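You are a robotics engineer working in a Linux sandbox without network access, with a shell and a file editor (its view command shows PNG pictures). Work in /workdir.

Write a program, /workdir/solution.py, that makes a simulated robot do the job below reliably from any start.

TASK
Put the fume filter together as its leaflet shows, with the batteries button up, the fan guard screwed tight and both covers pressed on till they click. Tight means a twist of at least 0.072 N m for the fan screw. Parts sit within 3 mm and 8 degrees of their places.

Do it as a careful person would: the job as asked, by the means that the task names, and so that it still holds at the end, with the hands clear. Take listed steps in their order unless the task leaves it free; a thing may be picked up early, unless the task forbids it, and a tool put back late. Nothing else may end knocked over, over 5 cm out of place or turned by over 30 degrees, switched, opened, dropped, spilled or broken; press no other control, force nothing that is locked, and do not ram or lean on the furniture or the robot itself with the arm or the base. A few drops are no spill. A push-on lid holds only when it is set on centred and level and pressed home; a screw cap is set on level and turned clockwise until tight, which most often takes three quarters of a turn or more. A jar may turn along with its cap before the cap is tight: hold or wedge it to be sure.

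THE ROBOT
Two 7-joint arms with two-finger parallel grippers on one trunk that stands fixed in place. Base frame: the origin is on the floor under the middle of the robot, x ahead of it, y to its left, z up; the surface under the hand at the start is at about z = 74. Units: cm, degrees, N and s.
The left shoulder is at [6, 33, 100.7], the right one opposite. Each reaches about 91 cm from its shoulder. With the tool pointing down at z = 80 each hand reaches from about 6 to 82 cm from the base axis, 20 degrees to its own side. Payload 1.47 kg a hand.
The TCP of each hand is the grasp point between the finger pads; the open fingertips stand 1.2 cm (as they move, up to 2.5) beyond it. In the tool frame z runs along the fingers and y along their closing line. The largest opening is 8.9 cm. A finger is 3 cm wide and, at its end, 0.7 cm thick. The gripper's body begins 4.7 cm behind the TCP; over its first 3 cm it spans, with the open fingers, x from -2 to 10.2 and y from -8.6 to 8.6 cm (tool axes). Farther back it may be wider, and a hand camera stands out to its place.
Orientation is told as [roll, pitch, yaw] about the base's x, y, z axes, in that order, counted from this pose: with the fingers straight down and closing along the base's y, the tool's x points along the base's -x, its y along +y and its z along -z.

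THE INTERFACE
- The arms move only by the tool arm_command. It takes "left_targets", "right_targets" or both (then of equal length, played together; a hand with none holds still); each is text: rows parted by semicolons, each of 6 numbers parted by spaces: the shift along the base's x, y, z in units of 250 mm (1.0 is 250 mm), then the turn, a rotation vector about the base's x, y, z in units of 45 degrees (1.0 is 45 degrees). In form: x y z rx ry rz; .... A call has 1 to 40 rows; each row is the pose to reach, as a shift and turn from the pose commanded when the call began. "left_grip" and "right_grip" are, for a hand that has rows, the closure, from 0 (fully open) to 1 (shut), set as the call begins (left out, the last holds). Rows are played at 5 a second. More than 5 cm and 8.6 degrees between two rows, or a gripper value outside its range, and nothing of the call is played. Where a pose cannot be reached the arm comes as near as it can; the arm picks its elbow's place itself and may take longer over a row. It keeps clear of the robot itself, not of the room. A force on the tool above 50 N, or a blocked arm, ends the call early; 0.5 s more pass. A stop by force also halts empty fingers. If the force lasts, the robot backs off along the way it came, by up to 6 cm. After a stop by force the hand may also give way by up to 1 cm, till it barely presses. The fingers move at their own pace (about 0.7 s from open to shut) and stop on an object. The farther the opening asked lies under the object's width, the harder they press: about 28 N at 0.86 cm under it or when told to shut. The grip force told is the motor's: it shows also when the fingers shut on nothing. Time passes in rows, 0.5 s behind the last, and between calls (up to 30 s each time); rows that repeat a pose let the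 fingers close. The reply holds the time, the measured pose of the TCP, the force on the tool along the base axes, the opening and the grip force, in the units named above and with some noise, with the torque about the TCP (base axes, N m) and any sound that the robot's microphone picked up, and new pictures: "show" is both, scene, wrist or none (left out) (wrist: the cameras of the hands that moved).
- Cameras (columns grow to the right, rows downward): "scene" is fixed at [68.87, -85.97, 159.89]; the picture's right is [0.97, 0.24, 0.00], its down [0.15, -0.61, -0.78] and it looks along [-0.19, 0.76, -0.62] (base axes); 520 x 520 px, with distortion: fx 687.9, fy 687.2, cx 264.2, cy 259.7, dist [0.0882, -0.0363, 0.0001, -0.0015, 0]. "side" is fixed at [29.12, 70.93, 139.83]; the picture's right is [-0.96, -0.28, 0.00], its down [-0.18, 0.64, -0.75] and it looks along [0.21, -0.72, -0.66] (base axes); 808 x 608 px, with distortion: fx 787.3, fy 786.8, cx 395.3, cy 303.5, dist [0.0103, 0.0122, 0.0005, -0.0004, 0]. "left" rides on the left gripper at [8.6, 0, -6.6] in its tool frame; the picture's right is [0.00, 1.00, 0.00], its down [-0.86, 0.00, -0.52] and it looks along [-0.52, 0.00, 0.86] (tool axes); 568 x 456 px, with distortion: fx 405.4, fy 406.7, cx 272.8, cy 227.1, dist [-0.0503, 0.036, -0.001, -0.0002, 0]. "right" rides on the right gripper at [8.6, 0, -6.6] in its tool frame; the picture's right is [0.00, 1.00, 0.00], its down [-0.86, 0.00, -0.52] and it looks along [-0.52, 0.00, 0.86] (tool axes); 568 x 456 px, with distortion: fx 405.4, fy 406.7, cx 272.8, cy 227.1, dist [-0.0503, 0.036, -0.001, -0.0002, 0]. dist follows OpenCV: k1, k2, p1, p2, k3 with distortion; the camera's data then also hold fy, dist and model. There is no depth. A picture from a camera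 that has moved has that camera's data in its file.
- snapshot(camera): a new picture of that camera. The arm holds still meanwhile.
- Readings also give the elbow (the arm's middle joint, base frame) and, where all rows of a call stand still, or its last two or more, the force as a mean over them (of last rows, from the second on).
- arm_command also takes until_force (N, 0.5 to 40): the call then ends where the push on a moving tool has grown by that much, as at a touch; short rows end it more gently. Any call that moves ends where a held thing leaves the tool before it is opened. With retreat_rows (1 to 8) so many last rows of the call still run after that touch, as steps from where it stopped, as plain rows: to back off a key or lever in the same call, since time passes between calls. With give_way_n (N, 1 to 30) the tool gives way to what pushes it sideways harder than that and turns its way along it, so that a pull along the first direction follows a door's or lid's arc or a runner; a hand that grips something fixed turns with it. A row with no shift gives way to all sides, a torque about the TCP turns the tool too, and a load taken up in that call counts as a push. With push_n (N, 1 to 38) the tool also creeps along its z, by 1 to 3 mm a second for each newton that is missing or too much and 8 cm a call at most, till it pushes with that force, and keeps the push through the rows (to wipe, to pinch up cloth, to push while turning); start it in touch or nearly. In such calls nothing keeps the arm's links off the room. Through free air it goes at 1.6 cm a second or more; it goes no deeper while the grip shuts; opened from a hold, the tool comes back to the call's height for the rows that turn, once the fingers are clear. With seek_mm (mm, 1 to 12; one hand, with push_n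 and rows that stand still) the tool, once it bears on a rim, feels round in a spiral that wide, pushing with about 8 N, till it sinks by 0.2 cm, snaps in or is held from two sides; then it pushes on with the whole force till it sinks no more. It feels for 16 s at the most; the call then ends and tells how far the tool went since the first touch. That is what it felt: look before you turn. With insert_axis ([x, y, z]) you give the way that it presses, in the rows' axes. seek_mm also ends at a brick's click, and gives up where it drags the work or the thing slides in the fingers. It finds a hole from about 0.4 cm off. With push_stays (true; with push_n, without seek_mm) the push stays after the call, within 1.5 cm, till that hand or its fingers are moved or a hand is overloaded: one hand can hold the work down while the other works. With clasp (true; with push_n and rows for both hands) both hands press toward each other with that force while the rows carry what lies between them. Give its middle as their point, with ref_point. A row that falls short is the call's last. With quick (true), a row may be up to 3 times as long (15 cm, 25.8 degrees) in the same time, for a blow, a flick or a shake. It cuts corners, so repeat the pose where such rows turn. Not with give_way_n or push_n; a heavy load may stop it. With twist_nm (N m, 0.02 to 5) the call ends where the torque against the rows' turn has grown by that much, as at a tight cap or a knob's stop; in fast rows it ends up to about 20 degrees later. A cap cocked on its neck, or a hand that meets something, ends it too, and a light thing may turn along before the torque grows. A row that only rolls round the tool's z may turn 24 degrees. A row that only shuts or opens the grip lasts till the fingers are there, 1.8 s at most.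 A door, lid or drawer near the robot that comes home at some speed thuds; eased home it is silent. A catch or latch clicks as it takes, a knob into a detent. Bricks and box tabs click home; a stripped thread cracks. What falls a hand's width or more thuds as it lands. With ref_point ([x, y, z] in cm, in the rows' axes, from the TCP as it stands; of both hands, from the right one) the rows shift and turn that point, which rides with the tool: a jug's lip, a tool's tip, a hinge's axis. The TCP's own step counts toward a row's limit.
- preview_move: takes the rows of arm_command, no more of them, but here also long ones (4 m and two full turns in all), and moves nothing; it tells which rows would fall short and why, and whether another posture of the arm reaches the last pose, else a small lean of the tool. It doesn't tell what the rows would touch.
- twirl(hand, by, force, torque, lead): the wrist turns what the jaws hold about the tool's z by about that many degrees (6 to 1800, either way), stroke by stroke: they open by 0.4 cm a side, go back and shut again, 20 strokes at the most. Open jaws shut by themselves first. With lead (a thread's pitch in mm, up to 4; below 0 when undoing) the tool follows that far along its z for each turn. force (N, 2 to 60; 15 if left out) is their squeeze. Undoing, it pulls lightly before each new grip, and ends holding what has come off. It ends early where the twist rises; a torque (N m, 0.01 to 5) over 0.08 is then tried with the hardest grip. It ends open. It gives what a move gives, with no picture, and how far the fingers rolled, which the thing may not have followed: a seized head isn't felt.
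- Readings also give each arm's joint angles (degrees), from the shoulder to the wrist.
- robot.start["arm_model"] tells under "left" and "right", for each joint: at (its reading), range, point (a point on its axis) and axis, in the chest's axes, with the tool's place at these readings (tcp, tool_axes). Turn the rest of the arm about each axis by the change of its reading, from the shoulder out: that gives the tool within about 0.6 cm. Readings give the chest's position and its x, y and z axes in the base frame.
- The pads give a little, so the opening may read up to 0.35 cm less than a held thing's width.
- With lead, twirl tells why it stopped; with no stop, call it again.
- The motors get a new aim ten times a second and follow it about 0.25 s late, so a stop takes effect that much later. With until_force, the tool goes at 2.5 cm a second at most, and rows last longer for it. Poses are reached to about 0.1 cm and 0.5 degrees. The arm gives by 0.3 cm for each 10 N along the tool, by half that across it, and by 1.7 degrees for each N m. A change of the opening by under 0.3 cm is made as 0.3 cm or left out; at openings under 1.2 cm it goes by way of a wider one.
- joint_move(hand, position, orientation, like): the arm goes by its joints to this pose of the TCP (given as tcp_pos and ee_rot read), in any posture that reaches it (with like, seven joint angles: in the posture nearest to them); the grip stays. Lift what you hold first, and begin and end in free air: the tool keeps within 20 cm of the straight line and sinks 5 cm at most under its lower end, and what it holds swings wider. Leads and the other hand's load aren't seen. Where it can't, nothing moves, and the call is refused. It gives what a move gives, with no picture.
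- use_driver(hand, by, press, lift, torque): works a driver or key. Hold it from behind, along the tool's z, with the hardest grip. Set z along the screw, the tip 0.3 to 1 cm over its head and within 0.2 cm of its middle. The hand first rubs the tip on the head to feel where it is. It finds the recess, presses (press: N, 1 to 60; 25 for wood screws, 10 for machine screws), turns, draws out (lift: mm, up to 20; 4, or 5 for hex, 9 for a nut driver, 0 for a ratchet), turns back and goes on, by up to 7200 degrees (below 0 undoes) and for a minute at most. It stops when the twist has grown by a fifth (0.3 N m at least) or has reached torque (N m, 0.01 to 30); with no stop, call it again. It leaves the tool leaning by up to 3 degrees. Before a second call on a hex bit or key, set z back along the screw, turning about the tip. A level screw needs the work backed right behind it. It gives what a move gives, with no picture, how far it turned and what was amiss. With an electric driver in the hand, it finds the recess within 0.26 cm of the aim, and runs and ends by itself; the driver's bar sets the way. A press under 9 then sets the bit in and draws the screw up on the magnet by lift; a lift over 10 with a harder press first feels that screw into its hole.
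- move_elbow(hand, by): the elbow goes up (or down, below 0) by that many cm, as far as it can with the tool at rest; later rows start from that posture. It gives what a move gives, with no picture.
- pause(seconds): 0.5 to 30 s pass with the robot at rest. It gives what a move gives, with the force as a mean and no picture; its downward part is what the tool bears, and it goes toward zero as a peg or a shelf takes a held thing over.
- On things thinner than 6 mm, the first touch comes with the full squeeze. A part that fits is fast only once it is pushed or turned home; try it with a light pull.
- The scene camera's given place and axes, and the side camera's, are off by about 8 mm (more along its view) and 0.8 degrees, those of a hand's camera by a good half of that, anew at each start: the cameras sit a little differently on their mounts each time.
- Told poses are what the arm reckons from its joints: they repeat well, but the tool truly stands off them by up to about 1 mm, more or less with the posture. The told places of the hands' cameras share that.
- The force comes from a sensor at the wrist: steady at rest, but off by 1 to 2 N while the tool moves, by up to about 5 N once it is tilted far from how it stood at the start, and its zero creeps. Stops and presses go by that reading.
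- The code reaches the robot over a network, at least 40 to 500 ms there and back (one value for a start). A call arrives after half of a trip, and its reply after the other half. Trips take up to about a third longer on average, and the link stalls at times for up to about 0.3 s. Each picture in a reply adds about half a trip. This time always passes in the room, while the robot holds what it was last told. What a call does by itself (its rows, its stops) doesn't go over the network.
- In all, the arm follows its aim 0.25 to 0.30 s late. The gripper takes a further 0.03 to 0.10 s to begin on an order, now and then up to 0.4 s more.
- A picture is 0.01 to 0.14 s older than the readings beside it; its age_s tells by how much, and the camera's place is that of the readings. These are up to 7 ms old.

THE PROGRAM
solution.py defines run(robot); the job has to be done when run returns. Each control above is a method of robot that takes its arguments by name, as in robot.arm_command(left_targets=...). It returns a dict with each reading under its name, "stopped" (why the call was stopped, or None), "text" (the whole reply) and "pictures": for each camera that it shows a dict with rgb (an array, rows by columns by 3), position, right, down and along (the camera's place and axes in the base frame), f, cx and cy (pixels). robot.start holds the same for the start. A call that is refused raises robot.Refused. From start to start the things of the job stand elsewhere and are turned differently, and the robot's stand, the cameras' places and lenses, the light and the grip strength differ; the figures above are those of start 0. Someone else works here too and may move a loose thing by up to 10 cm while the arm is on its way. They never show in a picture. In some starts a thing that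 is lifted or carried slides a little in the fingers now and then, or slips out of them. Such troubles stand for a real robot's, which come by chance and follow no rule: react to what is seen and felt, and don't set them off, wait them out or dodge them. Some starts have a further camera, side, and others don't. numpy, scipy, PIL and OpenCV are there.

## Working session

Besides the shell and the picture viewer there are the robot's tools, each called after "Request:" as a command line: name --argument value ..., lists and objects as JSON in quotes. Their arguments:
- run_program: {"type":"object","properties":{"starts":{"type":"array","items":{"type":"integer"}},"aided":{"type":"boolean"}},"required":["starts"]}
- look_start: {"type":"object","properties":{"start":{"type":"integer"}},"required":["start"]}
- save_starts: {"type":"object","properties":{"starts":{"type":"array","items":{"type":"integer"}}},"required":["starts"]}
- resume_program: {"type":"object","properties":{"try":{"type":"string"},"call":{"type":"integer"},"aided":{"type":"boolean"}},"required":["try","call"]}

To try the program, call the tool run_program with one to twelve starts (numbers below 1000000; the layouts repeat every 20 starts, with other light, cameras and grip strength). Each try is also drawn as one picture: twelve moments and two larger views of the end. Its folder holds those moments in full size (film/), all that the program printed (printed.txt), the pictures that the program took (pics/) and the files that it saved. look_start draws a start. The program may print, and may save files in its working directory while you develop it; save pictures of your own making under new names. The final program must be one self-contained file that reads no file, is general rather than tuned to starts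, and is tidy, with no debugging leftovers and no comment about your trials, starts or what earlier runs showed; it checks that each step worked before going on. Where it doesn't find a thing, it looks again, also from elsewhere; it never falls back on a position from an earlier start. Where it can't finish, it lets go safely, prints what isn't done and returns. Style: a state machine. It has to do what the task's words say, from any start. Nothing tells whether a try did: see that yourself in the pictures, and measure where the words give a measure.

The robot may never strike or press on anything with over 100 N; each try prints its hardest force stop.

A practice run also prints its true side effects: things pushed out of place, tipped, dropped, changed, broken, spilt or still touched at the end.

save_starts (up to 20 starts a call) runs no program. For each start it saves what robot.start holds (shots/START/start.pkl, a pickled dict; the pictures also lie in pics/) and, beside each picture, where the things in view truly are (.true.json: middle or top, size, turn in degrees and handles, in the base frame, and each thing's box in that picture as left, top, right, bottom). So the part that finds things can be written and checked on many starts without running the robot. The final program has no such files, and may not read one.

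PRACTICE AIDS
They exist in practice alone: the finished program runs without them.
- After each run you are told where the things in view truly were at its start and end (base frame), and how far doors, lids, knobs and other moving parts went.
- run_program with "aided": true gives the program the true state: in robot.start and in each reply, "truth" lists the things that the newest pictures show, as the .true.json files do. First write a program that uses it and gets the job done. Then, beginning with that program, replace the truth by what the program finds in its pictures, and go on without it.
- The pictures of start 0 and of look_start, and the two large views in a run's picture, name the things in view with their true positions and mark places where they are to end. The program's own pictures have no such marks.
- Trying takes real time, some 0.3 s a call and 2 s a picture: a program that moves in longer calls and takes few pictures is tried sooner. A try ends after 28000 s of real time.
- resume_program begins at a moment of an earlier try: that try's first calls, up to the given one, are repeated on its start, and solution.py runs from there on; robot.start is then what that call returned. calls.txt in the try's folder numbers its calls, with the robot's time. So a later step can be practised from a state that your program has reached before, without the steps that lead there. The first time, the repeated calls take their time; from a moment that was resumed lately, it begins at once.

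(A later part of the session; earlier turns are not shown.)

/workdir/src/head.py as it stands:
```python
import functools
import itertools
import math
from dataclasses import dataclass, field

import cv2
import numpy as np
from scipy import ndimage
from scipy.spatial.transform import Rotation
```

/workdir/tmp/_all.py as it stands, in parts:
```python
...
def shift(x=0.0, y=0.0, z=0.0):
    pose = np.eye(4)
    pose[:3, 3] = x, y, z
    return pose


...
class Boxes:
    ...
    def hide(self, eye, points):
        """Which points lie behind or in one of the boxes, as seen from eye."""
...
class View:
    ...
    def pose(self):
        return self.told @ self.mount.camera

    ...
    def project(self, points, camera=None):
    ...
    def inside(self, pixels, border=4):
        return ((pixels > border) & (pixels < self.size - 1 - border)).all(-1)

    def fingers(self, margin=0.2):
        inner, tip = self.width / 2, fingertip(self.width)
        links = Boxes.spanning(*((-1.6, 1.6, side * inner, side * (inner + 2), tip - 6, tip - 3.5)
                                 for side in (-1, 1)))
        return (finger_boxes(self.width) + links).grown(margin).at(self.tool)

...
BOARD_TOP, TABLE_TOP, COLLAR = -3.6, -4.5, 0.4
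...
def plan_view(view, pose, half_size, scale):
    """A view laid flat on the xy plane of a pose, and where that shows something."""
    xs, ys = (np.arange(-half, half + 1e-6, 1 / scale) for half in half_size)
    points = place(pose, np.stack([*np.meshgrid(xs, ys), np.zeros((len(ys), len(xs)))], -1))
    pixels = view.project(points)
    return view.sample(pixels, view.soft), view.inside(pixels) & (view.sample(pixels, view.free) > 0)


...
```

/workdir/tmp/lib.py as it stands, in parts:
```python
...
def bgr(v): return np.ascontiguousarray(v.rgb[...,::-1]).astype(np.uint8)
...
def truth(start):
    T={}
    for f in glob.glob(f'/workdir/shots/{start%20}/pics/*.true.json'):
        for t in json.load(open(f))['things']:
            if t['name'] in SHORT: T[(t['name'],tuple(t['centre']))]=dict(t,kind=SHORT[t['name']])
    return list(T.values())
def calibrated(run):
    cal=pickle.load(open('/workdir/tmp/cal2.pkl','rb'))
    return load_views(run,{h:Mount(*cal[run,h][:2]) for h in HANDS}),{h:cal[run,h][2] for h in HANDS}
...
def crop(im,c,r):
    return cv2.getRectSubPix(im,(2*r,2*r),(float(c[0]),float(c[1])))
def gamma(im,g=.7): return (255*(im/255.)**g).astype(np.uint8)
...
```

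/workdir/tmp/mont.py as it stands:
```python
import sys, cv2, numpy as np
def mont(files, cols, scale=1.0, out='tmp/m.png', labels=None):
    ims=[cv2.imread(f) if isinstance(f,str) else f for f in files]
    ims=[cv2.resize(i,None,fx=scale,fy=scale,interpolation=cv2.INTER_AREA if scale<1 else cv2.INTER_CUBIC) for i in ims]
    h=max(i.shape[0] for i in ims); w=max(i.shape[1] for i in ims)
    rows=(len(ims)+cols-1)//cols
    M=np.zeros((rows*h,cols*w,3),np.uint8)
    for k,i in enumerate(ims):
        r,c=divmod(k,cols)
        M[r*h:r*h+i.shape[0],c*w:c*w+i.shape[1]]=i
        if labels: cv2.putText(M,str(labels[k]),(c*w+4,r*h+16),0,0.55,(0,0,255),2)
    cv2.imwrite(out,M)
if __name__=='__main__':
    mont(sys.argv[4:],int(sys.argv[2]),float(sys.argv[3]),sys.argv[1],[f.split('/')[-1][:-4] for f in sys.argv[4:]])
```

```bash
cd /workdir; cut -c1-360 runs/019_start4/log.txt | grep -a "^[a-zA-Z]\|heard\|row" | sed 's/p=.*j=\[[^]]*\]//; s/the force on the tool changed by as much as was asked/F/' 
```

```text
seen green cover [ 0.094  0.108 -0.015 -0.008 -0.02  -1.138] 0.82 110
at take [ 0.05   0.005 -0.003 -0.104 -0.075  0.081]
in hand [ 0.02  -0.    -0.01  -0.009 -0.19   0.031] 0.68 62 5.44
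housing [-0.074 -0.038  0.003  0.001 -0.001 -0.017] 1.0 80
low [-0.064 -0.005  2.463 -0.217  0.502  0.15 ]
  #161 t=292.5 l arm_comma n=6 {'until_force': 6}   row 6 (left hand): F 
down [-0.031 -0.012  0.413 -0.217  0.402  0.149]
  #162 t=293.9 l arm_comma n=2 {'until_force': 6}   row 2 (left hand): F 
down [-0.041 -0.042  0.413 -0.217  0.402  0.149]
SAVED 162 down
seek [ 0.144 -0.168  0.093 -0.416  0.204 -0.35 ]
  #164 t=314.3 l arm_comma n=10 {'push_n': 25}   {'heard': 'snap'}
push [ 0.132 -0.144 -0.037  0.084 -0.097 -0.152] [-9.0, 4.5, 24.2]
after [ 0.089 -0.006 -0.024 -0.2   -0.395 -0.383] 0.92 88
SAVED 168 set
  #171 t=325.7 l arm_comma n=5 {'until_force': 3}   row 5 (left hand): F 
touch [-7.633  0.174  2.409]
press [-7.633  0.174  2.399] [-0.6, 0.0, 3.5]
press [-7.637  0.184  2.389] [-2.1, 1.0, 7.0]
press [-7.627  0.198  2.379] [-3.7, 1.8, 10.5]
press [-7.617  0.208  2.379] [-5.5, 3.0, 14.0]
press [-7.617  0.216  2.37 ] [-4.9, 2.8, 16.7]
press [-7.617  0.216  2.36 ] [-6.2, 3.7, 20.2]
press [-7.607  0.216  2.36 ] [-7.0, 4.1, 22.0]
press [-7.607  0.226  2.36 ] [-8.6, 5.1, 25.5]
press [-7.597  0.226  2.35 ] [-10.2, 6.2, 29.0]
press [-7.592  0.241  2.35 ] [-11.9, 7.3, 32.5]
press [-7.582  0.241  2.35 ] [-13.6, 8.2, 36.0]
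press [-7.572  0.251  2.34 ] [-15.2, 9.4, 39.6]
press [-7.562  0.261  2.34 ] [-17.0, 10.5, 43.1]
  #186 t=350.3 l arm_comma n=9 {'until_force': 3}   row 3 (left hand): F 
touch [-7.583  0.13   2.409]
after [ 0.045 -0.068 -0.058 -0.505 -0.625 -0.52 ] 0.85 103
seen blue cover [-0.067  0.086 -0.028 -0.001  0.019  0.416] 0.89 143
at take [ 0.015 -0.013  0.035  0.097  0.078  0.025]
  #197 t=373.5 r arm_comma n=12 {}   row 6 (right hand): the held thing left the tool 
in hand [-0.024  0.023 -0.017 -0.006  0.022  0.056] 0.11 99 4.8
housing [-0.064 -0.008 -0.006 -0.001 -0.003  0.021] 0.94 35
low [ 0.037  0.046  2.359 -0.054 -0.077  0.018]
down [-0.032  0.014 -0.101 -0.053 -0.077  0.118]
down [-0.032  0.024 -0.111 -0.053 -0.077  0.118]
SAVED 204 down
seek [-0.007 -0.014 -0.061  0.046  0.123  0.017]
push [-0.017  0.006 -0.081  0.046  0.123  0.017] [-7.6, -3.6, 25.5]
after [ 0.109 -0.113  0.408 -0.177 -0.579 -0.133] 0.46 132
SAVED 210 set
touch [-1.925 -0.059  2.228]
press [-1.915 -0.059  1.998] [0.5, 0.5, 0.5]
press [-1.945 -0.035  1.968] [0.6, 0.6, 2.2]
press [-1.965 -0.035  1.968] [-0.3, -0.1, 5.2]
press [-1.97  -0.03   1.968] [-0.2, 0.3, 7.4]
press [-1.99  -0.016  1.958] [-1.9, -0.7, 11.3]
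press [-2.02  -0.006  1.958] [-2.5, -1.2, 13.8]
press [-2.045  0.028  1.958] [-2.8, -1.3, 14.9]
press [-2.045  0.038  1.958] [-4.4, -3.0, 17.9]
press [-2.049  0.043  1.958] [-4.6, -2.1, 19.8]
press [-2.059  0.043  1.958] [-5.6, -2.8, 22.4]
press [-2.059  0.053  1.958] [-6.9, -3.8, 25.0]
press [-2.069  0.057  1.958] [-8.5, -4.7, 27.7]
press [-2.079  0.067  1.958] [-9.4, -5.4, 30.2]
press [-2.085  0.077  1.958] [-10.7, -6.2, 33.0]
  #229 t=440.7 r arm_comma n=9 {'until_force': 3}   row 2 (right hand): F 
touch [-1.875 -0.109  1.968]
after [ 0.006  0.358  0.085 -0.087  0.132  0.02 ] 0.38 143
```

```bash
cd /workdir/tmp; cat > t_b1.py <<'E'
from lib import *
ims=[];lab=[]
for run,st in (('008_start5',5),('008_start14',14)):
    V,H=calibrated(run)
    for t in truth(st):
        if t['kind']=='battery':
            c=np.array(t['centre'])
            vs=sorted([v for v in V if v.inside(v.project(c),50) and (c-v.eye)@v.pose[:3,2]>0 and not v.fingers().hide(v.eye,c[None])[0]],key=lambda v:np.linalg.norm(c-v.eye))[:3 if t['tilt']>5 else 1]
            for v in vs:
                d=np.linalg.norm(c-v.eye); ims.append(cv2.resize(gamma(crop(bgr(v),v.project(c),int(4*405/d))),(260,260),interpolation=2)); lab.append(f"{st} {v.name} {d:.0f} t{t['tilt']}")
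V,H=calibrated('008_start5')
out=[]
for v in V[6:10]:
    p,s=plan_view(v,H[v.hand]@shift(0,14,TABLE_TOP),(36,6),10); out.append(gamma((p*s[...,None])[::-1,:,::-1].astype(np.uint8)))
mont(ims,4,1,'m.png',lab); a=cv2.imread('m.png'); b=np.vstack(out); M=np.zeros((max(len(a),len(b)),a.shape[1]+b.shape[1],3),np.uint8); M[:len(a),:a.shape[1]]=a; M[:len(b),a.shape[1]:]=b; cv2.imwrite('m.png',M)
E
python3 t_b1.py; sed -n 1,43p collect.py | grep -n "aimed\|for " 
```

```text
3:    mounts = {h: np.eye(4) for h in HANDS}
4:    arms = {h: Arm(robot, h, mounts) for h in HANDS}
6:    T = [t for t in robot.start['truth']]
9:        for t in r['truth']:
10:            if not any(t['name'] == u['name'] and t['centre'] == u['centre'] for u in T): T.append(t)
22:    H = np.array([t for t in T if t['name'] == 'fume filter housing'][0]['centre']) + (0, 0, 1.6)
25:    for h in HANDS:
28:            go(arm, aimed_at(facing(h, 90, 31), np.array([55, -6, 78.5]), 32)); shot(arm, 'first')
29:        for dy in (-6, 7, 20, 33):
30:            if go(arm, aimed_at(facing(h, 90, 31), H + (-3, s * dy, -3.6), 33)): shot(arm, 'survey')
32:        for yaw, pitch, d in ((0, 0, 20), (90, 0, 18), (90, 31, 19), (180, 15, 20), (270, 0, 18)):
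33:            if go(arm, aimed_at(facing(h, yaw, pitch), H, d)): shot(arm, 'cal')
36:            for t in list(T):
40:                for yaw, pitch in ((0, 0), (90, 15)):
41:                    if go(arm, aimed_at(facing(h, yaw, pitch), top, 17)): shot(arm, 'close ' + t['name'])
```

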